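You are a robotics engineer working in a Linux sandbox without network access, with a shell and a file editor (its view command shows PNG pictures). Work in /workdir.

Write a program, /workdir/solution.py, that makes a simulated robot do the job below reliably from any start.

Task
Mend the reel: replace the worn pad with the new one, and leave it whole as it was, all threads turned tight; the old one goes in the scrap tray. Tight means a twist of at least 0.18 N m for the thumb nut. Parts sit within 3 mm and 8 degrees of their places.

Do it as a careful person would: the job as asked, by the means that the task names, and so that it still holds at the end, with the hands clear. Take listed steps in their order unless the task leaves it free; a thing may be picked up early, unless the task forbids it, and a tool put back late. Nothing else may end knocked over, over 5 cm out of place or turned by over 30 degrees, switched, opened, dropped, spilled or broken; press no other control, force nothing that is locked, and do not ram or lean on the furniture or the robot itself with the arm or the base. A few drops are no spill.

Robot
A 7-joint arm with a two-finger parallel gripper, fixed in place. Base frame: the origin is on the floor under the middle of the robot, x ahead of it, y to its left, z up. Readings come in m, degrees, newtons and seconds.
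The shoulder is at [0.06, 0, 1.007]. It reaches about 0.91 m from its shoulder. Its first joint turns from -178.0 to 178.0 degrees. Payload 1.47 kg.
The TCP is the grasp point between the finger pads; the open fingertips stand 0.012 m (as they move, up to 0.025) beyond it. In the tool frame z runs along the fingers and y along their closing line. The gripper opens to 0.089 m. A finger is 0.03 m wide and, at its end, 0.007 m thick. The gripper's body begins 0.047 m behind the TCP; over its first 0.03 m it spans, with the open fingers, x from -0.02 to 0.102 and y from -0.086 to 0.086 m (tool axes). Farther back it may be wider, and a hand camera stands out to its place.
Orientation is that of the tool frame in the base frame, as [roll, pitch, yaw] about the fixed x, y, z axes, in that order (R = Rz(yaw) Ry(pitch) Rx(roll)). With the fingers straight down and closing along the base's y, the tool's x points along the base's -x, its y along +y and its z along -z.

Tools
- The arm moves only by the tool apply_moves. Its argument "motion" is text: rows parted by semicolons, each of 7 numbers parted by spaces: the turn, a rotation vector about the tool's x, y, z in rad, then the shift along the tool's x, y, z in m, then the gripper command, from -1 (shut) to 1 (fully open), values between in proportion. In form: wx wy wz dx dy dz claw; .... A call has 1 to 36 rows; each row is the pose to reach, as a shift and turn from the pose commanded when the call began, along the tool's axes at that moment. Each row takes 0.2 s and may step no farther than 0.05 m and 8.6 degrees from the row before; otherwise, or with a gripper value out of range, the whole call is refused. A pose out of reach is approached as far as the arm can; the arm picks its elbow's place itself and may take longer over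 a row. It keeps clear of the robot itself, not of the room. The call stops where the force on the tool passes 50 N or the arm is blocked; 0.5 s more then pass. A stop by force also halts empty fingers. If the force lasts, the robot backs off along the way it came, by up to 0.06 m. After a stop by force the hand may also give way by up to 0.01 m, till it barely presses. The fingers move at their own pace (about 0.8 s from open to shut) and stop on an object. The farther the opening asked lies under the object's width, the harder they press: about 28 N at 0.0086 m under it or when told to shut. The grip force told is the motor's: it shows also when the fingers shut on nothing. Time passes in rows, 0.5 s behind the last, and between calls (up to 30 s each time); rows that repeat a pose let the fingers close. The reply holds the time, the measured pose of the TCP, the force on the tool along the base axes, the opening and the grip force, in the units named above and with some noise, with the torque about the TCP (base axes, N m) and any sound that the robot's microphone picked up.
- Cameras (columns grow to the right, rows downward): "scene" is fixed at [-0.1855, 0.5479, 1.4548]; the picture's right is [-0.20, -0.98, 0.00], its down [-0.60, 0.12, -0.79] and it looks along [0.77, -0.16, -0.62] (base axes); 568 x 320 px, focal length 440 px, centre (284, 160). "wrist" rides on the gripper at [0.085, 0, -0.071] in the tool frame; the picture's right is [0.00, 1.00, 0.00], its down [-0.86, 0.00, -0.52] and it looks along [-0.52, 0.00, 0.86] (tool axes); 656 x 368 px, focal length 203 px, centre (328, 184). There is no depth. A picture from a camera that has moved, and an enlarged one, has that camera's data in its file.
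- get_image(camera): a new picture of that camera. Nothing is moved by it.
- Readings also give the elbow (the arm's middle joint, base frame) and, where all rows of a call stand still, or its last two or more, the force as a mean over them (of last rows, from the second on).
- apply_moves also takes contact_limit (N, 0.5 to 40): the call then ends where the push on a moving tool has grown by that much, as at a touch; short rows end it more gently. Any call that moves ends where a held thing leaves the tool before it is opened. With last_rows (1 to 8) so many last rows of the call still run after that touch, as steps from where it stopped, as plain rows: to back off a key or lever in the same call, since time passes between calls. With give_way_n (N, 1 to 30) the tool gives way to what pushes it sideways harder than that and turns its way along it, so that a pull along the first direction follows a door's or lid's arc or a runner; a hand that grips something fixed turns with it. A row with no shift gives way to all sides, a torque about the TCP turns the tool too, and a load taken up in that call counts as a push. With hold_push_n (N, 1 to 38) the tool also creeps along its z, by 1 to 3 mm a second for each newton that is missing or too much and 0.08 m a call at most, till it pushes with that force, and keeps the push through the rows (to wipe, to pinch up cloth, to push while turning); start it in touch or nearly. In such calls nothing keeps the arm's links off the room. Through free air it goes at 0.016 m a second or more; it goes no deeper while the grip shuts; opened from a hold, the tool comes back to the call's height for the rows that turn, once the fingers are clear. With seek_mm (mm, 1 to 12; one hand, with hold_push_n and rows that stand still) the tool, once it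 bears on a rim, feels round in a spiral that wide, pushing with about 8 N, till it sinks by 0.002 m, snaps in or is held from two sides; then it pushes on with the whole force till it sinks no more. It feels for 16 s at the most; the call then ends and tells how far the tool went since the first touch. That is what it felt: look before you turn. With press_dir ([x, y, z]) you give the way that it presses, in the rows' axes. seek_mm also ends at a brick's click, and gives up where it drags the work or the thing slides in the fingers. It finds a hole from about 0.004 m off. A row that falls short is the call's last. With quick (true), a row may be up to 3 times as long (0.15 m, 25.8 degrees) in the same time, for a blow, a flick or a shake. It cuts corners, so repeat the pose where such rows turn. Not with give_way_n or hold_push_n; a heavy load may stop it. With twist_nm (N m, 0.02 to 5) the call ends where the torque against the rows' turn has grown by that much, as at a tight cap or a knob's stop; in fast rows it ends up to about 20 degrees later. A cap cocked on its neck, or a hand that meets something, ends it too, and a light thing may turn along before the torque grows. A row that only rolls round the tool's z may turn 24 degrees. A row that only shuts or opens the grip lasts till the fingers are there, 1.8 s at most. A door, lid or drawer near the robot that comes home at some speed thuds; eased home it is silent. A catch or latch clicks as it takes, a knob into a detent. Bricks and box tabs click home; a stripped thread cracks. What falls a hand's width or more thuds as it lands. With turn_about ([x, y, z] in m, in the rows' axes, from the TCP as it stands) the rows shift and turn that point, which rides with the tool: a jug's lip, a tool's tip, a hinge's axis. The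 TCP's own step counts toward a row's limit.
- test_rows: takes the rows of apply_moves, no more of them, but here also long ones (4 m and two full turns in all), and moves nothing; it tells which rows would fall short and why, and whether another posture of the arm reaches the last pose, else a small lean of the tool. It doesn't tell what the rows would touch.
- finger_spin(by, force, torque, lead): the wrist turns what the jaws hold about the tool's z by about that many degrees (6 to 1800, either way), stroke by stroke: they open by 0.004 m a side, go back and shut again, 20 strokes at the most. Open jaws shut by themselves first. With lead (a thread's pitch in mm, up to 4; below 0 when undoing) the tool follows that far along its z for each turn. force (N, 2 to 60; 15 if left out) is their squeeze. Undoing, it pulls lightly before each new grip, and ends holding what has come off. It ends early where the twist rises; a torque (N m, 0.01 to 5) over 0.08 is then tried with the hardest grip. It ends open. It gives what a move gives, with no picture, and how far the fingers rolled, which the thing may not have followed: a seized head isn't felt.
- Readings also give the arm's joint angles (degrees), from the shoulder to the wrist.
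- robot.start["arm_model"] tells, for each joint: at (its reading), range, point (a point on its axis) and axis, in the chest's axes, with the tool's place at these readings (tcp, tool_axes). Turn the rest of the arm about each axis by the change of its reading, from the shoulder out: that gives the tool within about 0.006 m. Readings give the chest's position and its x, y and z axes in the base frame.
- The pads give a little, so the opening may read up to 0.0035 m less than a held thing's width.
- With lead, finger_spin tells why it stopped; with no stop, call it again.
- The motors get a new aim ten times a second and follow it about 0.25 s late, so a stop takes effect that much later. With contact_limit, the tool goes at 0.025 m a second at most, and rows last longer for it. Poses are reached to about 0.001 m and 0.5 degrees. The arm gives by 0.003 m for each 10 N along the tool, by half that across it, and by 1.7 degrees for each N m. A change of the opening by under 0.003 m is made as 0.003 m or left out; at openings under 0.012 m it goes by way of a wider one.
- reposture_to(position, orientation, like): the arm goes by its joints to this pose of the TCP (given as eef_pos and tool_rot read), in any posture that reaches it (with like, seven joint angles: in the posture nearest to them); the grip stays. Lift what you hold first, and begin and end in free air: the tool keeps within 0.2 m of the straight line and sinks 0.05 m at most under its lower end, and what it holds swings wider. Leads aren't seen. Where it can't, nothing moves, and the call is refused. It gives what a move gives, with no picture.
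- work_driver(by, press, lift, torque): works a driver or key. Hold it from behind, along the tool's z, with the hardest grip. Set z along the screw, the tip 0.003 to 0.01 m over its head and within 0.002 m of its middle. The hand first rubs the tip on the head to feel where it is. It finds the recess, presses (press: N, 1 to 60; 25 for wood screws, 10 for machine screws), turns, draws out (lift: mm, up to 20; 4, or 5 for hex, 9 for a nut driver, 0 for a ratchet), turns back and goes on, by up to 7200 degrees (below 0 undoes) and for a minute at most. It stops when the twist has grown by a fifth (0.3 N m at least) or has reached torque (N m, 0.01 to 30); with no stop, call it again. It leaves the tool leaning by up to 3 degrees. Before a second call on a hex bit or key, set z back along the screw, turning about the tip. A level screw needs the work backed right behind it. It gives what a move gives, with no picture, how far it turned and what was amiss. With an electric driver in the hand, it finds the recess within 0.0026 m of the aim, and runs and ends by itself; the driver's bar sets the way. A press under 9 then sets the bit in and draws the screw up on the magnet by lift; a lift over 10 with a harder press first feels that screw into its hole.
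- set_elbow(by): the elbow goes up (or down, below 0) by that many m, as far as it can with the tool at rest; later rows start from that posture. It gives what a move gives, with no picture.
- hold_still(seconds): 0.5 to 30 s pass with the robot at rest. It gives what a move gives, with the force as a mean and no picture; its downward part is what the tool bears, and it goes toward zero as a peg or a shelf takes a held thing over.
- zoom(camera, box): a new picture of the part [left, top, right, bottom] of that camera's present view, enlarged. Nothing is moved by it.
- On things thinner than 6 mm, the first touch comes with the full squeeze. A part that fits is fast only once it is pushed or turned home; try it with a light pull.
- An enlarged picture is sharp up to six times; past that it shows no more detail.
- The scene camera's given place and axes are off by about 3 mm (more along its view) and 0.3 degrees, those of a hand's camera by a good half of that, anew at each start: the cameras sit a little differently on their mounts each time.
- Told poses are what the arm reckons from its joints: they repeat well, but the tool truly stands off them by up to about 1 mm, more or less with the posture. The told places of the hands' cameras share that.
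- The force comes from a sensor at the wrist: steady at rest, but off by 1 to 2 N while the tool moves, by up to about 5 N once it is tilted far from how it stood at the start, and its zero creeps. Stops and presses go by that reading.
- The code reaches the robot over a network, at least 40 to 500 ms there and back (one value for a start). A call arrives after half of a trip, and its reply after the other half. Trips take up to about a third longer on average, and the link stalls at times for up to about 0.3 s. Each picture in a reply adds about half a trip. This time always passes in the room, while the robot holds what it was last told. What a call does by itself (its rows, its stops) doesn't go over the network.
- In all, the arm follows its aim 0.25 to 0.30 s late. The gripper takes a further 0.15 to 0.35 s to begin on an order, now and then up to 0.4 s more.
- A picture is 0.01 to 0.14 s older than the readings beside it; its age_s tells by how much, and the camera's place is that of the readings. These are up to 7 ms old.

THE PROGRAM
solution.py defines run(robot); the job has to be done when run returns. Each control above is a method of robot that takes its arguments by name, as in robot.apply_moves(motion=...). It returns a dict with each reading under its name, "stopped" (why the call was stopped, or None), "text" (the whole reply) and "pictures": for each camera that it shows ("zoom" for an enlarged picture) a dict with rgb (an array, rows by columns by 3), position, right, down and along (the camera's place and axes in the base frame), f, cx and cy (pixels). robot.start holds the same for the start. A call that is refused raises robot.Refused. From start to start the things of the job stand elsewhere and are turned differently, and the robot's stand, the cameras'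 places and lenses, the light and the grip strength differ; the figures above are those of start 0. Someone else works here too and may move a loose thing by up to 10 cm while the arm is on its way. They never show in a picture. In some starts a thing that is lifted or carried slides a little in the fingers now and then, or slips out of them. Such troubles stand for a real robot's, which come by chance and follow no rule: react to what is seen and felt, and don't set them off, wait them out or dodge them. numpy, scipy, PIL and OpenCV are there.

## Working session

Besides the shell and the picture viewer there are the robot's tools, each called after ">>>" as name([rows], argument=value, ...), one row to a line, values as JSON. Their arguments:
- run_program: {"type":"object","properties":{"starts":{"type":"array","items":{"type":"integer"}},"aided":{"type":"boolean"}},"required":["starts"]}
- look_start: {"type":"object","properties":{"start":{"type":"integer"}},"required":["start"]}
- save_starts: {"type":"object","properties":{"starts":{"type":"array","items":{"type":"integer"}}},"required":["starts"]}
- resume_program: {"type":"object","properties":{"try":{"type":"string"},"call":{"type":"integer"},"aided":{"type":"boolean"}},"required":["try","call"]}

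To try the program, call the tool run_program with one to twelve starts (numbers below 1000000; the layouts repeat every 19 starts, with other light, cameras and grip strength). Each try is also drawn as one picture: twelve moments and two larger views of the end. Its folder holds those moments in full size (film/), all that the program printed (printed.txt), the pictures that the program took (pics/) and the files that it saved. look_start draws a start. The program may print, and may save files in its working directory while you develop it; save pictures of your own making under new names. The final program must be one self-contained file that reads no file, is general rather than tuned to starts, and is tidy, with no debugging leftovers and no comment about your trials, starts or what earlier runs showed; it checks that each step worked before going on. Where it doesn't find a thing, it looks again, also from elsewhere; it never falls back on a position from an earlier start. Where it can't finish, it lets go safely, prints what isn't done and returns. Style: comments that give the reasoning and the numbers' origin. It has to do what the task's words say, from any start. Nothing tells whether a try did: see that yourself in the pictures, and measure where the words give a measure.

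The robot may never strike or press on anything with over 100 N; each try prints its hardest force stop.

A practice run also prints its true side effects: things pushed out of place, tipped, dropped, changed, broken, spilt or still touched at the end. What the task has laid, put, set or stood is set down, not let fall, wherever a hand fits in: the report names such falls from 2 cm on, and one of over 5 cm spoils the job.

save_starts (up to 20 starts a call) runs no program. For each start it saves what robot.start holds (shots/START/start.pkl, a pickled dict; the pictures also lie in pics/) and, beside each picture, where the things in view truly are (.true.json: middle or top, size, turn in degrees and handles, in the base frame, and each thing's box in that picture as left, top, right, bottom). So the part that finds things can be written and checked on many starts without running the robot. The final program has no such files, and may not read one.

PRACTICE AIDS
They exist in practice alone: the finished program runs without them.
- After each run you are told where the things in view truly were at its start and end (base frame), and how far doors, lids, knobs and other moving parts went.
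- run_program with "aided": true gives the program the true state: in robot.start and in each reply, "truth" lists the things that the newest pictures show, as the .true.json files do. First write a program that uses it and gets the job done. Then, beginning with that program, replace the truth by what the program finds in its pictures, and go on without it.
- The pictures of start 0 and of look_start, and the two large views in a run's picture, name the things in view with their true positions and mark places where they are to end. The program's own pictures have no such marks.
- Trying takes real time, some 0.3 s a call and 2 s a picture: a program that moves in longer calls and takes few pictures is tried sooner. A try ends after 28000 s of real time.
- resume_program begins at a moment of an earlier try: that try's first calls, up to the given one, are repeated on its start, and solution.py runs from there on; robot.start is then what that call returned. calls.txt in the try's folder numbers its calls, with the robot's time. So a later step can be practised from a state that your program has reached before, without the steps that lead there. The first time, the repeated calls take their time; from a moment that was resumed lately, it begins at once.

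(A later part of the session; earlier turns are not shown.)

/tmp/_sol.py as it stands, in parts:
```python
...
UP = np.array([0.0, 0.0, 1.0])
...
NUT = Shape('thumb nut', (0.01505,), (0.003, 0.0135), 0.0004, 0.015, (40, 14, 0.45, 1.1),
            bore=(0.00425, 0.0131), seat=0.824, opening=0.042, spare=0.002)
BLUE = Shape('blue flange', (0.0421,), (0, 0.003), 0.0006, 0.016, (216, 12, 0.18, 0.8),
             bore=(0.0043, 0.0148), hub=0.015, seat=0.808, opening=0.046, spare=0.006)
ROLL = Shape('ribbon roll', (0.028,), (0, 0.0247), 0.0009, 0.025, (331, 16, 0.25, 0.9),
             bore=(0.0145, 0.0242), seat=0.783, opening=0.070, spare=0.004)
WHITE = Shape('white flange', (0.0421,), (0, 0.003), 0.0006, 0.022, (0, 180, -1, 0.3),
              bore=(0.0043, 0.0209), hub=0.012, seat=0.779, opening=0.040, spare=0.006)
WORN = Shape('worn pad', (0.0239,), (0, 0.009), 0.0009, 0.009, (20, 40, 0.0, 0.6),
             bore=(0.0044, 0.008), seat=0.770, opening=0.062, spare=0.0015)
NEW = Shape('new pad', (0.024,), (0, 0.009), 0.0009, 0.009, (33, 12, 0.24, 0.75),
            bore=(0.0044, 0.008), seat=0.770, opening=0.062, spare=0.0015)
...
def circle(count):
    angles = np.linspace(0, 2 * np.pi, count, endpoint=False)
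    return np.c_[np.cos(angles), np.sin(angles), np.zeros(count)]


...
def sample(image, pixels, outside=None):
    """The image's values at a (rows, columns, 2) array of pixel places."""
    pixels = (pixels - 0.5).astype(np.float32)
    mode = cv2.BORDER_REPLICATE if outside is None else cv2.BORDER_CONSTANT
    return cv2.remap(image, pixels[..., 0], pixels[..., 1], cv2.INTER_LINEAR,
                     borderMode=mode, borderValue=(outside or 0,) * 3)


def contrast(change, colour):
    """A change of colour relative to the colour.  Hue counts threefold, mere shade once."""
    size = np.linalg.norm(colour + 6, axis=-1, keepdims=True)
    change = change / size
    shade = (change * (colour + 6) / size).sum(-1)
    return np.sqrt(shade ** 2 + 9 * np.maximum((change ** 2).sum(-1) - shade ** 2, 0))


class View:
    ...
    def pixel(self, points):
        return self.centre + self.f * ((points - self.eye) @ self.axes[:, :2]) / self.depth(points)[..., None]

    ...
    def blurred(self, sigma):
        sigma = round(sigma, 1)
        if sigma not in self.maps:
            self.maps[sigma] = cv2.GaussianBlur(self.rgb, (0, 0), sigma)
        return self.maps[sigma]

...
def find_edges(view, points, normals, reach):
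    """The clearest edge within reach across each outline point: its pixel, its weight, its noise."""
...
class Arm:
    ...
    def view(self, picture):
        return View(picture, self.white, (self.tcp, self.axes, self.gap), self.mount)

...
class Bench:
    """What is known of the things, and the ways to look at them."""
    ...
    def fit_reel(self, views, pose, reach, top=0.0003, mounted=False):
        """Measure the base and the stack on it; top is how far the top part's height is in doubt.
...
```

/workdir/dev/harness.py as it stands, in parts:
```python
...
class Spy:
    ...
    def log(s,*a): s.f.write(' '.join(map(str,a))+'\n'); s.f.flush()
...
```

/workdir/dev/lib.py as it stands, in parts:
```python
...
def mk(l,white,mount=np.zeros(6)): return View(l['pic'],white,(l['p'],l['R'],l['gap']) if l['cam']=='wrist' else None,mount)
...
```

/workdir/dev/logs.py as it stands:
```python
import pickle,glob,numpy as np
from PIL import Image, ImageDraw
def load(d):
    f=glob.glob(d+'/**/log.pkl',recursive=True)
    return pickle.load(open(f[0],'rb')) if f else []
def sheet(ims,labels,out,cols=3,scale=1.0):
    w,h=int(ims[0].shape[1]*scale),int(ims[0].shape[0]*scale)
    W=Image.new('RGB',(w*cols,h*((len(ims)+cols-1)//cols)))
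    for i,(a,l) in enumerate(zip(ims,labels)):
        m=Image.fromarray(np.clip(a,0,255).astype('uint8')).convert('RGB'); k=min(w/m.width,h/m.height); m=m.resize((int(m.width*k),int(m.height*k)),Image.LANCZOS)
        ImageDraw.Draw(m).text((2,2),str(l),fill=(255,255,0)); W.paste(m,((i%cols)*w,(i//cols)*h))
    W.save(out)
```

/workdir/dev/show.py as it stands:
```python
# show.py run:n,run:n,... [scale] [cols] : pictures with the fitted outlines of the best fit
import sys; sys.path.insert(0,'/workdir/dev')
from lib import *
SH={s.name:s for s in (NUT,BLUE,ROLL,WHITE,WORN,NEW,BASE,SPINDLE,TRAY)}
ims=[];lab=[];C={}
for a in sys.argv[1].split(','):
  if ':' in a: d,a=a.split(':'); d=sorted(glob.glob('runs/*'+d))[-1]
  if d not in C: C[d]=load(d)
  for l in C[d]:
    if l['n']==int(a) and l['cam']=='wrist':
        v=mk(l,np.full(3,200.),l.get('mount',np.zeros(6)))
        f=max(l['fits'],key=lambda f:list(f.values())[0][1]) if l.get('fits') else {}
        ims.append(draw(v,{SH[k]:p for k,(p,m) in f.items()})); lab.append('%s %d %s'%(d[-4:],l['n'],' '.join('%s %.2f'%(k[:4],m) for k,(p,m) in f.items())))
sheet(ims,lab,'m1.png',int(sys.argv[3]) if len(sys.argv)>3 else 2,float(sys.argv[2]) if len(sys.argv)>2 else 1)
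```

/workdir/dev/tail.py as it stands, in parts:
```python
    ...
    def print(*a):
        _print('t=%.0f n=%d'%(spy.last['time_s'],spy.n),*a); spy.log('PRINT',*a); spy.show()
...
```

View /workdir/m1.png

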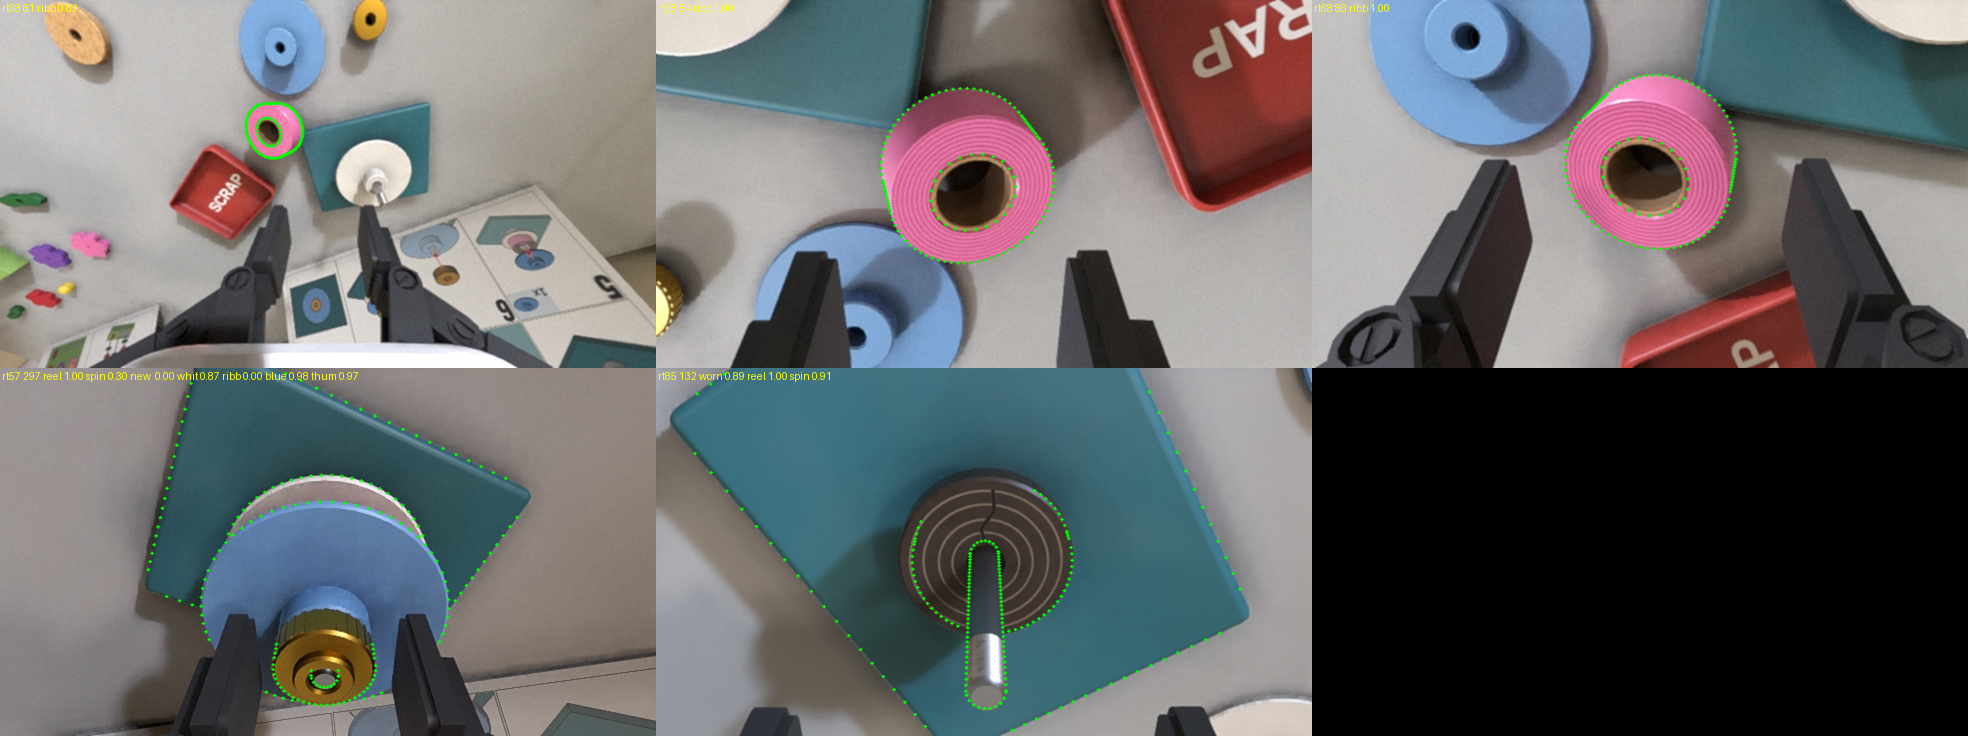

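```bash
cd /workdir && awk -v a=62 -v b=76 '$1 ~ /^[0-9]+$/ {p=($1>=a && $1<=b)} p' runs/018_start69/log.txt | grep -v "^    [a-z]" | sed 's/fetch>approach>//; s/ J \[[^]]*\]//' | cut -c1-120 | awk '!s[$0]++' | head -50; for s in 57 63 89; do grep -A1 "zoom" runs/018_start$s/log.txt | grep -B1 "approach>confirm>recognise thumb" | grep zoom | tr '\n' ' '; echo; done; python dev/show.py 018_start69:65,67,69 1 3
```

```text
62 [3s] mv1  t 126.0 [0.3301, 0.2978, 0.8839] [-179.9, 0.0, -155.0] F [0.3, -0.3, -0.3] T [0.04, 0.05, 0.01] gap 0.0 22.
PRINT Trying again: the blue flange slipped out of the fingers.
63 [3s] mv1  t 127.8 [0.3301, 0.2978, 0.8839] [-179.9, 0.0, -155.0] F [0.3, -0.2, -0.1] T [0.03, 0.06, 0.01] gap 0.0425 
64 [3s] mv1  t 128.8 [0.3292, 0.2982, 0.9148] [-180.0, 0.1, -155.0] F [0.2, -0.3, -0.2] T [0.06, 0.05, 0.01] gap 0.0425 
65 get_image 
      fit whereabouts>candidates>recognise blue 0.24 reel 0.97 spindle 0.54 white 0.49 ribbon 0.46 | ribbon roll [0.3438
      fit whereabouts>candidates>recognise blue 0.59 reel 0.97 spindle 0.54 white 0.49 ribbon 0.46 | ribbon roll [0.3438
      fit whereabouts>candidates>recognise blue 0.47 reel 0.97 spindle 0.54 white 0.49 ribbon 0.46 | ribbon roll [0.3438
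      fit whereabouts>candidates>recognise blue 0.21 reel 0.97 spindle 0.54 white 0.49 ribbon 0.46 | ribbon roll [0.3438
      fit whereabouts>candidates>recognise blue 0.40 reel 0.97 spindle 0.54 white 0.52 ribbon 0.46 | ribbon roll [0.3438
      fit whereabouts>candidates>recognise blue 0.37 reel 0.96 spindle 0.54 white 0.80 ribbon 0.65 | ribbon roll [0.3438
      fit whereabouts>candidates>recognise blue 0.25 reel 0.96 spindle 0.54 white 0.80 ribbon 0.66 | ribbon roll [0.3438
      fit whereabouts>candidates>recognise blue 0.33 reel 0.96 spindle 0.54 white 0.80 ribbon 0.65 | ribbon roll [0.3438
66 [9s] mv6  t 133.8 [0.2357, 0.1934, 1.0596] [-180.0, 0.1, -157.0] F [0.4, -0.2, -0.1] T [0.04, 0.07, 0.0] gap 0.0425 0
67 get_image 
      fit whereabouts>hunt>candidates>recognise blue 0.44 reel 0.93 spindle 0.54 white 0.56 ribbon 0.70 | ribbon roll [0
      fit whereabouts>hunt>candidates>recognise blue 0.63 reel 0.93 spindle 0.54 white 0.74 ribbon 0.70 | ribbon roll [0
      fit whereabouts>hunt>candidates>recognise blue 0.47 reel 0.96 spindle 0.54 white 0.56 ribbon 0.70 | ribbon roll [0
      fit whereabouts>hunt>candidates>recognise blue 0.51 reel 0.95 spindle 0.37 white 0.63 ribbon 0.97 | ribbon roll [0
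      fit whereabouts>hunt>candidates>recognise blue 0.53 reel 0.94 spindle 0.27 white 0.53 ribbon 0.90 | ribbon roll [0
      fit whereabouts>hunt>candidates>recognise blue 0.49 reel 0.94 spindle 0.20 white 0.47 ribbon 0.80 | ribbon roll [0
      fit whereabouts>hunt>candidates>recognise blue 0.48 reel 0.95 spindle 0.37 white 0.60 ribbon 0.97 | ribbon roll [0
68 [10s] mv13  t 139.4 [0.3328, 0.3008, 0.8849] [-180.0, -25.6, 149.7] F [0.5, -0.5, 0.0] T [0.05, 0.05, 0.0] gap 0.0425
69 zoom 
      fit confirm>recognise blue 0.13 reel 1.00 spindle 0.85 white 0.62 ribbon 0.54 | ribbon roll [0.3438, 0.2933, 0.783
      fit confirm>recognise blue 0.12 reel 1.00 spindle 0.85 white 0.62 ribbon 0.54 | ribbon roll [0.3438, 0.2933, 0.783
      fit confirm>recognise blue 0.14 reel 1.00 spindle 0.85 white 0.62 ribbon 0.54 | ribbon roll [0.3438, 0.2933, 0.783
      fit confirm>recognise blue 0.15 reel 1.00 spindle 0.85 white 0.62 ribbon 0.54 | ribbon roll [0.3438, 0.2933, 0.783
70 [5s] mv7  t 142.7 [0.3048, 0.2759, 0.8845] [179.9, -10.8, 108.9] F [0.6, -0.1, 0.2] T [0.02, 0.1, 0.03] gap 0.0425 0.
71 zoom 
      fit confirm>recognise blue 0.23 reel 0.98 spindle 0.68 white 0.51 ribbon 0.50 | ribbon roll [0.3438, 0.2933, 0.783
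      fit confirm>recognise blue 0.27 reel 0.98 spindle 0.68 white 0.51 ribbon 0.50 | ribbon roll [0.3438, 0.2933, 0.783
      fit confirm>recognise blue 0.30 reel 0.98 spindle 0.68 white 0.51 ribbon 0.50 | ribbon roll [0.3438, 0.2933, 0.783
      fit confirm>recognise blue 0.28 reel 0.98 spindle 0.68 white 0.51 ribbon 0.50 | ribbon roll [0.3438, 0.2933, 0.783
      fit confirm>recognise blue 0.14 reel 0.98 spindle 0.68 white 0.51 ribbon 0.50 | ribbon roll [0.3438, 0.2933, 0.783
      fit confirm>recognise blue 0.33 reel 0.97 spindle 0.68 white 0.83 ribbon 0.75 | ribbon roll [0.3438, 0.2933, 0.783
72 [9s] mv14  t 147.3 [0.3016, 0.2871, 0.8854] [-179.9, 12.5, -160.2] F [0.3, -0.3, 0.2] T [0.05, 0.06, 0.01] gap 0.0425
73 zoom 
      fit confirm>recognise blue 0.37 reel 0.53 spindle 0.51 white 0.36 ribbon 0.39 | ribbon roll [0.3438, 0.2933, 0.783
      fit confirm>recognise blue 0.39 reel 0.51 spindle 0.51 white 0.36 ribbon 0.39 | ribbon roll [0.3438, 0.2933, 0.783
      fit confirm>recognise blue 0.49 reel 0.54 spindle 0.51 white 0.36 ribbon 0.39 | ribbon roll [0.3438, 0.2933, 0.783
      fit confirm>recognise blue 0.55 reel 0.55 spindle 0.51 white 0.36 ribbon 0.39 | ribbon roll [0.3438, 0.2933, 0.783
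      fit confirm>recognise blue 0.44 reel 0.51 spindle 0.51 white 0.36 ribbon 0.39 | ribbon roll [0.3438, 0.2933, 0.783
      fit confirm>recognise blue 0.52 reel 0.62 spindle 0.40 ribbon 0.03 | ribbon roll [0.3438, 0.2933, 0.783] tilt 0.0 
74 [5s] mv6  t 150.2 [0.3255, 0.1281, 1.06] [179.7, -0.1, -179.2] F [-0.1, -0.5, 0.0] T [0.07, -0.02, 0.01] gap 0.0425 0
75 get_image 
      fit whereabouts>hunt>candidates>recognise blue 0.55 reel 0.95 spindle 0.80 white 0.70 ribbon 0.58 | ribbon roll [0
      fit whereabouts>hunt>candidates>recognise blue 0.50 reel 0.97 spindle 0.80 white 0.70 ribbon 0.58 | ribbon roll [0
      fit whereabouts>hunt>candidates>recognise blue 0.42 reel 1.00 spindle 0.83 white 0.83 ribbon 0.57 | ribbon roll [0
      fit whereabouts>hunt>candidates>recognise blue 0.19 reel 1.00 spindle 0.80 white 0.94 ribbon 0.76 | ribbon roll [0
64 zoom  66 zoom  256 zoom  258 zoom  
224 zoom  226 zoom  248 zoom  251 zoom  
58 zoom  60 zoom  236 zoom  238 zoom  
```

View /workdir/m1.png

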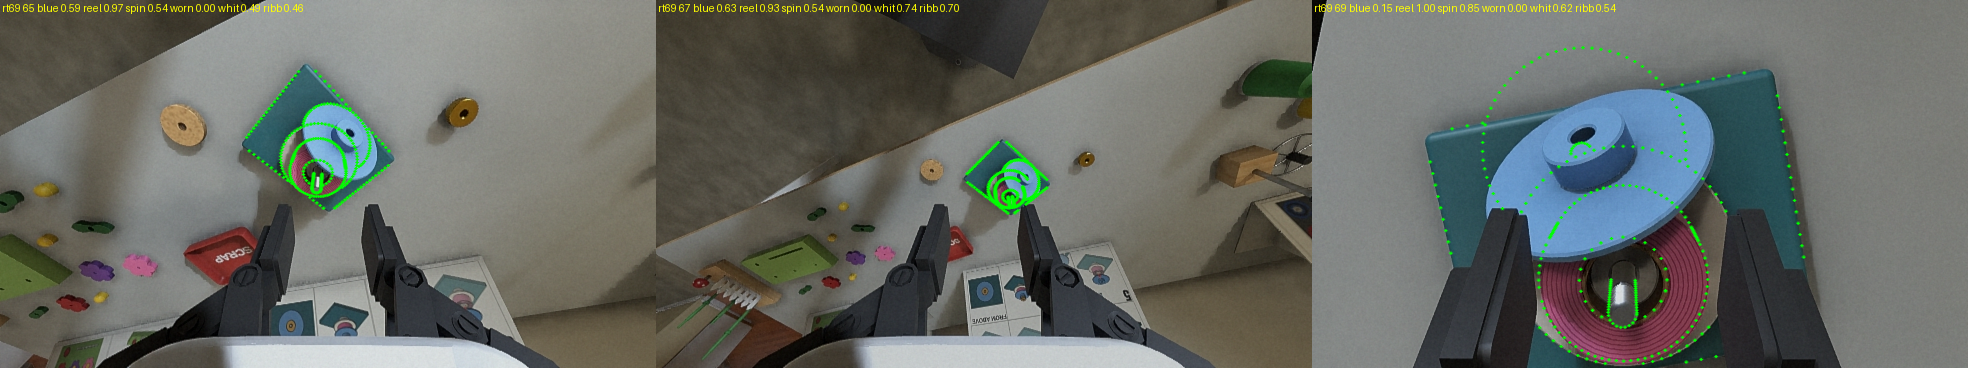

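```bash
cd /workdir && python dev/show.py 018_start57:64,66,018_start63:251,018_start63:224,226,018_start89:60 0.9 3; for s in 57 63 89 59; do grep -A9 "^PRINT Trying\|^PRINT DROP" runs/018_start$s/log.txt | grep "^    thumb" | awk '!s[$0]++' | head -5; echo; done; python - <<'E'
import pickle
for d in ['018_start57','018_start63','018_start89','018_start59']:
    last=None
    for p in pickle.load(open('runs/%s/log.pkl'%d,'rb')):
        t=p['truth'].get('thumb nut')
        if t and t['tilt']>5 and (t['centre'],t['tilt'])!=last:
            last=(t['centre'],t['tilt']); print(d,p['n'],last)
            if t['centre'][2]>0.8: break
E
```

```text
    thumb nut [0.443, 0.56, 0.832] -125.0 0 [0.825, 0.84] 23
    thumb nut [0.333, 0.507, 0.747] -137.0 180 [0.74, 0.755] 58
    thumb nut [0.316, 0.471, 0.748] -136.0 180 [0.74, 0.755] 76
    thumb nut [0.443, 0.56, 0.831] -34.0 180 [0.824, 0.839] 297
    thumb nut [0.443, 0.561, 0.831] 11.0 180 [0.824, 0.839] 310

    thumb nut [0.309, 0.521, 0.747] 17.0 0 [0.74, 0.755] 111
    thumb nut [0.309, 0.521, 0.747] 17.0 0 [0.74, 0.755] 163
    thumb nut [0.392, 0.571, 0.747] -116.0 180 [0.74, 0.755] 233
    thumb nut [0.421, 0.414, 0.831] 4.0 180 [0.824, 0.839] 287
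    thumb nut [0.421, 0.413, 0.831] 94.0 180 [0.824, 0.839] 302

    thumb nut [0.405, 0.468, 0.747] -12.0 0 [0.74, 0.755] 52
    thumb nut [0.371, 0.458, 0.747] -10.0 0 [0.74, 0.755] 127
    thumb nut [0.371, 0.458, 0.747] -10.0 0 [0.74, 0.755] 160

    thumb nut [0.141, 0.496, 0.014] 48.0 52 [-0.007, 0.035] 50
    thumb nut [0.146, 0.487, 0.007] 62.0 0 [0.0, 0.015] 65
    thumb nut [0.146, 0.487, 0.007] 62.0 0 [0.0, 0.015] 97
    thumb nut [0.146, 0.487, 0.007] 62.0 0 [0.0, 0.015] 102
    thumb nut [0.146, 0.487, 0.007] 62.0 0 [0.0, 0.015] 135

018_start57 62 ([0.333, 0.507, 0.747], 180)
018_start57 71 ([0.333, 0.507, 0.762], 180)
018_start57 73 ([0.317, 0.471, 0.797], 179)
018_start57 76 ([0.316, 0.471, 0.748], 180)
018_start57 263 ([0.316, 0.471, 0.763], 180)
018_start57 265 ([0.447, 0.562, 0.863], 179)
018_start63 237 ([0.392, 0.571, 0.747], 180)
018_start63 256 ([0.391, 0.57, 0.763], 180)
018_start63 258 ([0.424, 0.414, 0.861], 179)
```

View /workdir/m1.png

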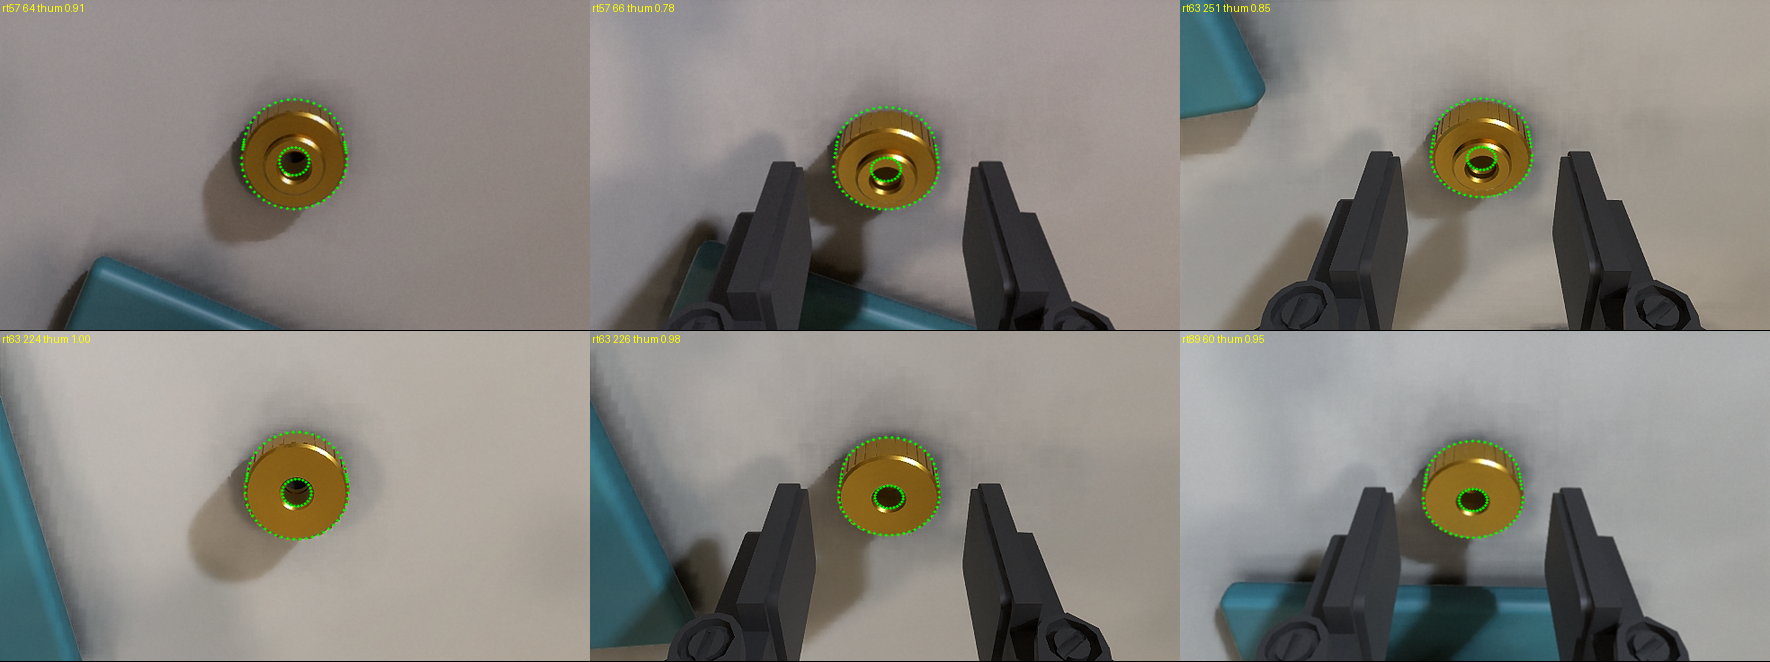

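```bash
cd /workdir && for s in 108 93; do grep -v "^    [a-z]\|      fit" runs/018_start$s/log.txt | grep -B3 -A1 "PRINT.*fell short" | sed 's/ F \[[^]]*\] T \[[^]]*\]//' | cut -c1-260; grep -A9 "PRINT.*fell short" runs/018_start$s/log.txt | grep " pad "; done
```

```text
135 [2s] mv1  t 248.8 [0.5324, 0.4856, 0.9132] [180.0, -1.3, -174.6] gap 0.0417 0.0 J [30, 52, 32, 53, -24, 81, -130]  
136 get_image 
137 [9s] mv15  t 255.7 [0.5366, 0.4795, 0.8996] [-179.8, 9.0, 82.8] gap 0.0417 0.0 J [45, 67, 11, 23, -15, 98, -34]  ['out of reach, approached as far as the arm can: row 15 (row 15: the arm is stretched; short by 0.003 m and 9.0']
PRINT Trying again: the arm fell short of a place.
138 [2s] mv1  t 257.0 [0.5362, 0.4798, 0.8997] [-179.8, 9.0, 82.9] gap 0.0537 0.0 J [45, 67, 11, 23, -15, 98, -34]  
--
194 get_image 
195 [12s] mv19  t 362.0 [0.5171, 0.4806, 0.8941] [-179.9, 10.0, 64.7] gap 0.042 0.1 J [48, 60, -1, 36, -2, 94, -17]  
196 [3s] mv19  t 363.2 [0.5171, 0.4786, 0.8918] [179.9, 10.8, 53.7] gap 0.042 0.0 J [47, 68, -2, 22, 0, 101, -7]  ['out of reach, approached as far as the arm can: row 2 (row 2: the arm is stretched; short by 0.001 m and 4.0 d']
PRINT Trying again: the arm fell short of a place.
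197 [3s] mv1  t 364.5 [0.5169, 0.4789, 0.892] [179.9, 10.8, 53.7] gap 0.054 0.1 J [47, 68, -2, 22, 0, 101, -7]  
--
215 [15s] mv25 {'contact_limit': 6} t 411.4 [0.5236, 0.4643, 0.8831] [-179.9, 20.1, -74.4] gap 0.0465 26.9 J [50, 36, -13, 85, 32, 56, 97]  
216 zoom 
217 [10s] mv20  t 415.1 [0.5169, 0.4765, 0.8817] [179.9, 12.5, 22.7] gap 0.0465 26.5 J [44, 67, 1, 26, 4, 99, 22]  ['out of reach, approached as far as the arm can: row 14 (row 14: the arm is stretched; short by 0.002 m and 4.0']
PRINT Trying again: the arm fell short of a place.
218 [3s] mv2  t 416.0 [0.5154, 0.4746, 0.8924] [179.9, 12.6, 22.7] gap 0.0465 26.9 J [44, 66, 1, 25, 4, 100, 22]  ['out of reach, approached as far as the arm can: row 1 (row 1: the arm is stretched; short by 0.013 m and 0.0 d']
    new pad [0.669, 0.216, 0.744] -130.0 0 [0.74, 0.749] 137
    worn pad [0.536, 0.483, 0.768] -78.0 21 [0.751, 0.784] 137
    new pad [0.522, 0.472, 0.768] 154.0 158 [0.751, 0.785] 196
    worn pad [0.666, 0.393, 0.748] 151.0 0 [0.744, 0.753] 196
    new pad [0.512, 0.475, 0.863] -110.0 166 [0.851, 0.876] 217
    worn pad [0.666, 0.393, 0.748] 151.0 0 [0.744, 0.753] 217
127 [3s] mv1  t 234.9 [0.4386, 0.5779, 0.9141] [179.9, -0.1, -160.6] gap 0.0425 0.0 J [65, 54, -18, 47, 15, 81, -148]  
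128 get_image 
129 [9s] mv17  t 241.0 [0.4413, 0.5705, 0.9023] [180.0, 7.0, 101.9] gap 0.0425 0.0 J [63, 69, -28, 21, 21, 97, -49]  ['out of reach, approached as far as the arm can: row 14 (row 14: the arm is stretched; short by 0.003 m and 7.0']
PRINT Trying again: the arm fell short of a place.
130 [4s] mv1  t 243.1 [0.4413, 0.5704, 0.9034] [179.9, 7.0, 101.8] gap 0.0542 0.0 J [64, 68, -28, 22, 21, 96, -49]  
--
141 [19s] mv25 {'contact_limit': 6} t 273.3 [0.4491, 0.5658, 0.8831] [-179.8, 18.5, -48.9] gap 0.0464 27.5 J [58, 47, -13, 65, 30, 69, 87]  
142 zoom 
143 [10s] mv21  t 275.9 [0.4962, 0.5306, 0.8782] [-179.9, 12.8, -13.8] gap 0.0464 27.4 J [47, 66, -1, 29, 12, 92, 60]  ['out of reach, approached as far as the arm can: row 7 (row 7: the arm is stretched; short by 0.006 m and 3.0 d']
PRINT Trying again: the arm fell short of a place.
144 [5s] mv4 {'contact_limit': 6} t 277.6 [0.4954, 0.5291, 0.8923] [-179.8, 12.8, -13.8] gap 0.0464 27.6 J [46, 66, 4, 26, 8, 94, 61]  
    new pad [0.342, 0.423, 0.744] 21.0 0 [0.74, 0.749] 129
    worn pad [0.445, 0.571, 0.767] -3.0 20 [0.751, 0.783] 129
    new pad [0.342, 0.423, 0.744] 21.0 0 [0.74, 0.749] 143
    worn pad [0.491, 0.532, 0.86] 32.0 14 [0.847, 0.872] 143
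```

```bash
cd /workdir && cat dev/lib.py | head -60; sed -n 1,200p dev/arm.py | head -60; grep -h "test_rows" runs/*/log.txt | head -5
```

```text
import sys,glob,time,re; sys.path.insert(0,'/workdir/dev')
from logs import *
import os
_src=''.join(open(f).read() for f in sorted(glob.glob('/workdir/src/p*.py')))
open('/tmp/_sol.py','w').write(_src); sys.path.insert(0,'/tmp')
from _sol import *
TRUE={NUT:'thumb nut',BLUE:'blue reel flange',ROLL:'satin ribbon roll',WHITE:'white reel flange',NEW:'new pad',WORN:'worn pad',BASE:'reel base',TRAY:'scrap tray'}
KEY=dict(nut=NUT,blue=BLUE,roll=ROLL,white=WHITE,new=NEW,worn=WORN)
def mk(l,white,mount=np.zeros(6)): return View(l['pic'],white,(l['p'],l['R'],l['gap']) if l['cam']=='wrist' else None,mount)
def draw(v,scene,k=1):
    im=cv2.resize(v.rgb.astype('uint8'),None,fx=k,fy=k,interpolation=cv2.INTER_CUBIC)
    for s,(R,t) in scene.items():
        P,n=outline(v,s,scene); W=P@R.T+t
        for a in v.pixel(W)[v.shows(W)]: cv2.circle(im,tuple((a*k*16-8).astype(int)),16,(0,255,0),-1,cv2.LINE_AA,4)
    return im
def reel_scene(pose,stack,x):
    axes=turn_by(UP*x[2])@pose[0]; foot=pose[1]+at(x,0)
    scene={BASE:(axes,foot),SPINDLE:(axes,foot)}
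    for i,p in enumerate(stack): scene[p]=(LEVEL,at(foot[:2]+x[3+2*i:5+2*i],p.seat))
    return scene
def play(stack): return [v for p in stack for v in [0.001 if p is ROLL else 0.0001 if p is NUT else 0.0003]*2]
import itertools
import numpy as np, cv2
from scipy.spatial.transform import Rotation
UP=np.array([0,0,1.]); SHOULDER=np.array([0.06,0.0])
def at(xy,z): return np.array([xy[0],xy[1],z],float)
def unit(deg): return np.array([np.cos(np.radians(deg)),np.sin(np.radians(deg)),0.])
def bearing(p): return np.degrees(np.arctan2(p[1]-SHOULDER[1],p[0]-SHOULDER[0]))
def down(heading,lean=0.): return Rotation.from_euler('yxz',[lean,180,heading],degrees=True).as_matrix()
def tip(gap): return 0.012-0.04204+np.sqrt(0.055**2-(gap/2-0.0089)**2)
class Arm:
    def __init__(s,robot):
        s.robot=robot; s.read=robot.start; s.claw=s.gap/0.089*2-1; s.aim,s.axes=s.p,s.R
    p=property(lambda s:np.array(s.read['eef_pos']))
    R=property(lambda s:Rotation.from_euler('xyz',s.read['tool_rot'],degrees=True).as_matrix())
    gap=property(lambda s:s.read['finger_gap'])
    @property
    def heading(s):
        b=bearing(s.aim); h=np.degrees(np.arctan2(s.axes[0,1],-s.axes[1,1]))
        return b+(h-b+180)%360-180
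    @property
    def lean(s): return np.degrees(np.arctan2(s.axes[2,0],-s.axes[2,2]))
    def send(s,rows,gap=None,**options):
        if gap is not None: s.claw=float(np.clip(gap/0.089*2-1,-1,1))
        text='; '.join(' '.join('%.5f'%v for v in (*row,s.claw)) for row in rows)
        s.read=s.robot.apply_moves(motion=text,**options)
        end=np.asarray(rows[-1],float); goal=s.aim+s.axes@end[3:]; axes=s.axes@Rotation.from_rotvec(end[:3]).as_matrix()
        stop=s.read['stopped']
        off=Rotation.from_matrix(axes.T@s.R).as_rotvec()
        if stop and "row's line" in stop and not end[:3].any():
            way=(goal-s.aim)/np.linalg.norm(goal-s.aim); s.aim=s.aim+way*((s.p-s.aim)@way)
        elif stop or 'out of reach' in s.read['text']: s.aim,s.axes=s.p,s.R
        elif 'hold_push_n' in options: s.aim,s.axes=(s.p if 'seek_mm' in options else at(goal,s.p[2])),axes
        elif np.linalg.norm(s.read['contact_force'])>2.5: s.aim,s.axes=goal,axes
        else: s.aim,s.axes=goal+0.3*(s.p-goal),axes@Rotation.from_rotvec(0.3*off).as_matrix()
        return not stop
    def move(s,*points,heading=None,lean=0.,step=0.04,**options):
        path=np.array([s.aim,*points]); h0,l0=s.heading,s.lean; h1=h0 if heading is None else heading
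        along=np.r_[0,np.cumsum(np.linalg.norm(np.diff(path,axis=0),axis=1)+1e-6)]
        per=min(step/along[-1],7.5/(np.hypot(h1-h0,lean-l0)+1e-6))
        ts=np.concatenate([np.linspace(a,b,int(np.ceil((b-a)/per))+1)[1:] for a,b in zip(along[:-1]/along[-1],along[1:]/along[-1])])
        size=36 if abs(h1-h0)<170 else 22
        for part in np.array_split(ts,int(np.ceil(len(ts)/size))):
            rows=[]
            for t in part:
                p=np.array([np.interp(t*along[-1],along,c) for c in path.T]); R=down(h0+t*(h1-h0),l0+t*(lean-l0))
                rows.append([*Rotation.from_matrix(s.axes.T@R).as_rotvec(),*(s.axes.T@(p-s.aim))])
            if not s.send(rows,**options): return False
        return True
    def feel(s,to,force,step=0.004):
        d=s.axes.T@(to-s.aim); n=int(min(36,np.ceil(np.linalg.norm(d)/step)))
        return not s.send([[0,0,0,*(d*i/n)] for i in range(1,n+1)],contact_limit=force)
    def grip(s,gap): return s.send([[0]*6],gap=gap)
    def turn(s,deg,sink=0.,gap=None,step=22.6,**options):
        n=int(np.ceil(abs(deg)/step))
        return s.send([[0,0,np.radians(deg)*i/n,0,0,sink*i/n] for i in range(0 if gap is not None else 1,n+1)],gap=gap,**options)
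    def camera(s):
        R=s.R
        return dict(position=s.p+R@[0.085,0,-0.071],right=R@[0,1,0],down=R@[-0.8566,0,-0.516],along=R@[-0.516,0,0.8566],f=203.1,cx=328,cy=184)
```

```bash
cd /workdir && cat > dev/boss.py <<'E'
import sys; sys.path.insert(0,'/workdir/dev')
from lib import *
import pickle
def boss(view,pose,r=0.0085,z=0.0135,reach=0.0018):
    out=circle(24); points=(r*out+UP*z)@pose[0].T+pose[1]
    normals=view.pixel(points+0.001*out@pose[0].T)-view.pixel(points); normals/=np.linalg.norm(normals,axis=1,keepdims=True)
    w=find_edges(view,points,normals,reach)[1]
    return round(float(w.mean()),2),round(float(np.median(w)),2),round(float(np.percentile(w,30)),2)
R=[]
for d in sorted(glob.glob('runs/01[2-8]_*')):
    try: P=pickle.load(open(d+'/log.pkl','rb'))
    except Exception: continue
    for p in P:
        if not p.get('fits') or not ('confirm' in p['tag'] or 'see_held' in p['tag']): continue
        fs=[f for f in p['fits'] if list(f)[0]=='thumb nut']
        if not fs: continue
        pose,m=max((f['thumb nut'] for f in fs),key=lambda e:e[1]); t=p['truth'].get('thumb nut')
        if m<0.6 or not t: continue
        v=mk(p,np.full(3,200.),p.get('mount',np.zeros(6)))
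        R.append((t['tilt']>90,'held' if 'see_held' in p['tag'] else 'lying',boss(v,pose),d[5:],p['n'],round(m,2)))
for k in('lying','held'):
    up=sorted([r for r in R if not r[0] and r[1]==k],key=lambda r:-r[2][1]); dn=sorted([r for r in R if r[0] and r[1]==k],key=lambda r:r[2][1])
    print(k,len(up),len(dn)); [print('  upright',r[2:]) for r in up[:7]]; [print('  upturned',r[2:]) for r in dn[:7]]
E
OMP_NUM_THREADS=1 timeout 570 python dev/boss.py 2>&1 | sed 's/np.float64//g'
```

```text
lying 152 7
  upright ((0.47, 0.47, 0.43), '013_start60', 183, (0.96))
  upright ((0.45, 0.45, 0.36), '013_start60', 181, (0.98))
  upright ((0.45, 0.44, 0.37), '013_start60', 51, (0.99))
  upright ((0.41, 0.4, 0.34), '012_start29', 50, (0.98))
  upright ((0.37, 0.39, 0.34), '018_start60', 232, (0.96))
  upright ((0.39, 0.38, 0.34), '018_start60', 51, (0.95))
  upright ((0.37, 0.35, 0.31), '012_start29', 194, (0.98))
  upturned ((0.97, 1.0, 1.0), '018_start57', 64, (0.91))
  upturned ((0.99, 1.0, 1.0), '018_start57', 66, (0.78))
  upturned ((0.93, 1.0, 0.9), '018_start57', 79, (0.88))
  upturned ((0.9, 1.0, 0.98), '018_start57', 256, (0.88))
  upturned ((1.0, 1.0, 1.0), '018_start57', 258, (0.74))
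  upturned ((0.89, 1.0, 0.82), '018_start63', 248, (0.9))
  upturned ((1.0, 1.0, 1.0), '018_start63', 251, (0.85))
held 234 19
  upright ((0.34, 0.33, 0.3), '013_start60', 187, (0.97))
  upright ((0.33, 0.32, 0.29), '012_start29', 47, (0.97))
  upright ((0.33, 0.31, 0.28), '013_start60', 45, (0.98))
  upright ((0.32, 0.3, 0.27), '012_start29', 200, (0.97))
  upright ((0.27, 0.29, 0.22), '012_start29', 44, (0.97))
  upright ((0.32, 0.29, 0.27), '013_start60', 48, (0.98))
  upright ((0.29, 0.28, 0.26), '013_start60', 43, (0.98))
  upturned ((1.0, 1.0, 1.0), '018_start57', 71, (0.92))
  upturned ((1.0, 1.0, 1.0), '018_start57', 73, (0.88))
  upturned ((1.0, 1.0, 1.0), '018_start57', 76, (0.9))
  upturned ((1.0, 1.0, 1.0), '018_start57', 263, (0.88))
  upturned ((1.0, 1.0, 1.0), '018_start57', 265, (0.9))
  upturned ((0.99, 1.0, 1.0), '018_start57', 268, (0.9))
  upturned ((1.0, 1.0, 1.0), '018_start57', 272, (0.9))
```

```bash
cd /workdir && cat > dev/spin.py <<'E'
import sys; sys.path.insert(0,'/workdir/dev')
from lib import *
import pickle,types,collections
SH={s.name:s for s in (NUT,BLUE,ROLL,WHITE,WORN,NEW)}
NEXT={None:[WORN,NEW],WORN:[WHITE],NEW:[WHITE],WHITE:[ROLL],ROLL:[BLUE]}
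no=collections.defaultdict(list); yes=collections.defaultdict(list)
for d in sorted(glob.glob('runs/016_*')+glob.glob('runs/013_*')):
    P=pickle.load(open(d+'/log.pkl','rb'))
    for p in P:
        if not p.get('fits') or 'fit_reel' not in p['tag'] or 'prepare' in p['tag'] or 'nut' in p['tag']: continue
        f=p['fits'][-1]; stack=[SH[k] for k in f if k in SH]
        if 'centre' in p['tag']:
            if stack!=[NEW]: continue
            b=Bench.__new__(Bench); b.arm=types.SimpleNamespace(part=None); b.poses={}; b.nut_level=0.824; b.stack=[WORN]
            continue
        top=stack[-1]; yes[top.name].append(round(f[top.name][1],2))
        for part in NEXT.get(top,[]):
            b=Bench.__new__(Bench); b.arm=types.SimpleNamespace(part=None); b.poses={}; b.nut_level=0.824; b.stack=stack+[part]
            m=b.fit_reel([mk(p,np.full(3,200.),p['mount'])],f['reel'][0],0.004,0.002)
            no[part.name].append(round(m[part],2) if m else 0)
for k in yes: print(k,'there, lowest',sorted(yes[k])[:4],'absent, highest',sorted(no[k])[::-1][:4])
E
OMP_NUM_THREADS=1 timeout 570 python dev/spin.py 2>&1 | sed 's/np.float64//g'
```

```text
blue flange there, lowest [(0.95), (0.95), (0.97), (0.97)] absent, highest [(0.46), (0.44), (0.39), (0.33)]
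ribbon roll there, lowest [(0.95), (0.96), (0.96), (0.96)] absent, highest [(0.27), (0.23), (0.21), (0.2)]
white flange there, lowest [(0.96), (0.99), (1.0), (1.0)] absent, highest [(0.44), (0.43), (0.4), (0.37)]
worn pad there, lowest [(0.93), (0.93), (0.94), (0.96)] absent, highest []
new pad there, lowest [(0.97), (0.99), (0.99), (0.99)] absent, highest []
thumb nut there, lowest [(0.83), (0.96), (0.96), (0.97)] absent, highest []
```

```bash
cd /workdir && python - <<'E'
import re
s=open('dev/boss.py').read()
i=s.index('def boss'); j=s.index('R=[]')
s=s[:i]+'''def boss(view,pose):
    res=[]
    for lo,hi,sig in((0.0065,0.0115,2.0),(0.007,0.011,1.5),(0.0065,0.012,1.5)):
        rings=np.linspace(lo,hi,11)[:,None,None]*circle(24)+UP*NUT.band[1]
        c=sample(view.blurred(sig),view.pixel(rings@pose[0].T+pose[1]))
        res.append(round(float(np.median(contrast(np.ptp(c,axis=0),c.mean(0)))),2))
    return res
'''+s[j:]
open('dev/boss.py','w').write(s.replace('[:7]','[:4]'))
E
OMP_NUM_THREADS=1 timeout 570 python dev/boss.py 2>&1 | sed 's/np.float64//g'
```

```text
lying 152 7
  upright ([0.13, 0.1, 0.14], '016_start93', 225, (0.85))
  upright ([0.13, 0.1, 0.14], '017_start93', 71, (0.85))
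  upright ([0.12, 0.1, 0.14], '017_start93', 243, (0.85))
  upright ([0.11, 0.09, 0.12], '012_start21', 203, (0.98))
  upturned ([0.18, 0.19, 0.18], '018_start63', 248, (0.9))
  upturned ([0.3, 0.24, 0.33], '018_start57', 64, (0.91))
  upturned ([0.3, 0.26, 0.35], '018_start57', 256, (0.88))
  upturned ([0.32, 0.27, 0.35], '018_start57', 79, (0.88))
held 234 19
  upright ([0.16, 0.13, 0.18], '016_start93', 55, (0.88))
  upright ([0.16, 0.12, 0.17], '016_start93', 58, (0.86))
  upright ([0.16, 0.12, 0.16], '017_start93', 65, (0.89))
  upright ([0.15, 0.12, 0.16], '017_start93', 68, (0.89))
  upturned ([0.68, 0.55, 0.73], '018_start57', 284, (0.88))
  upturned ([0.87, 0.79, 0.89], '018_start63', 258, (0.88))
  upturned ([0.84, 0.79, 0.88], '018_start63', 261, (0.88))
  upturned ([0.85, 0.84, 0.85], '018_start63', 256, (0.9))
```

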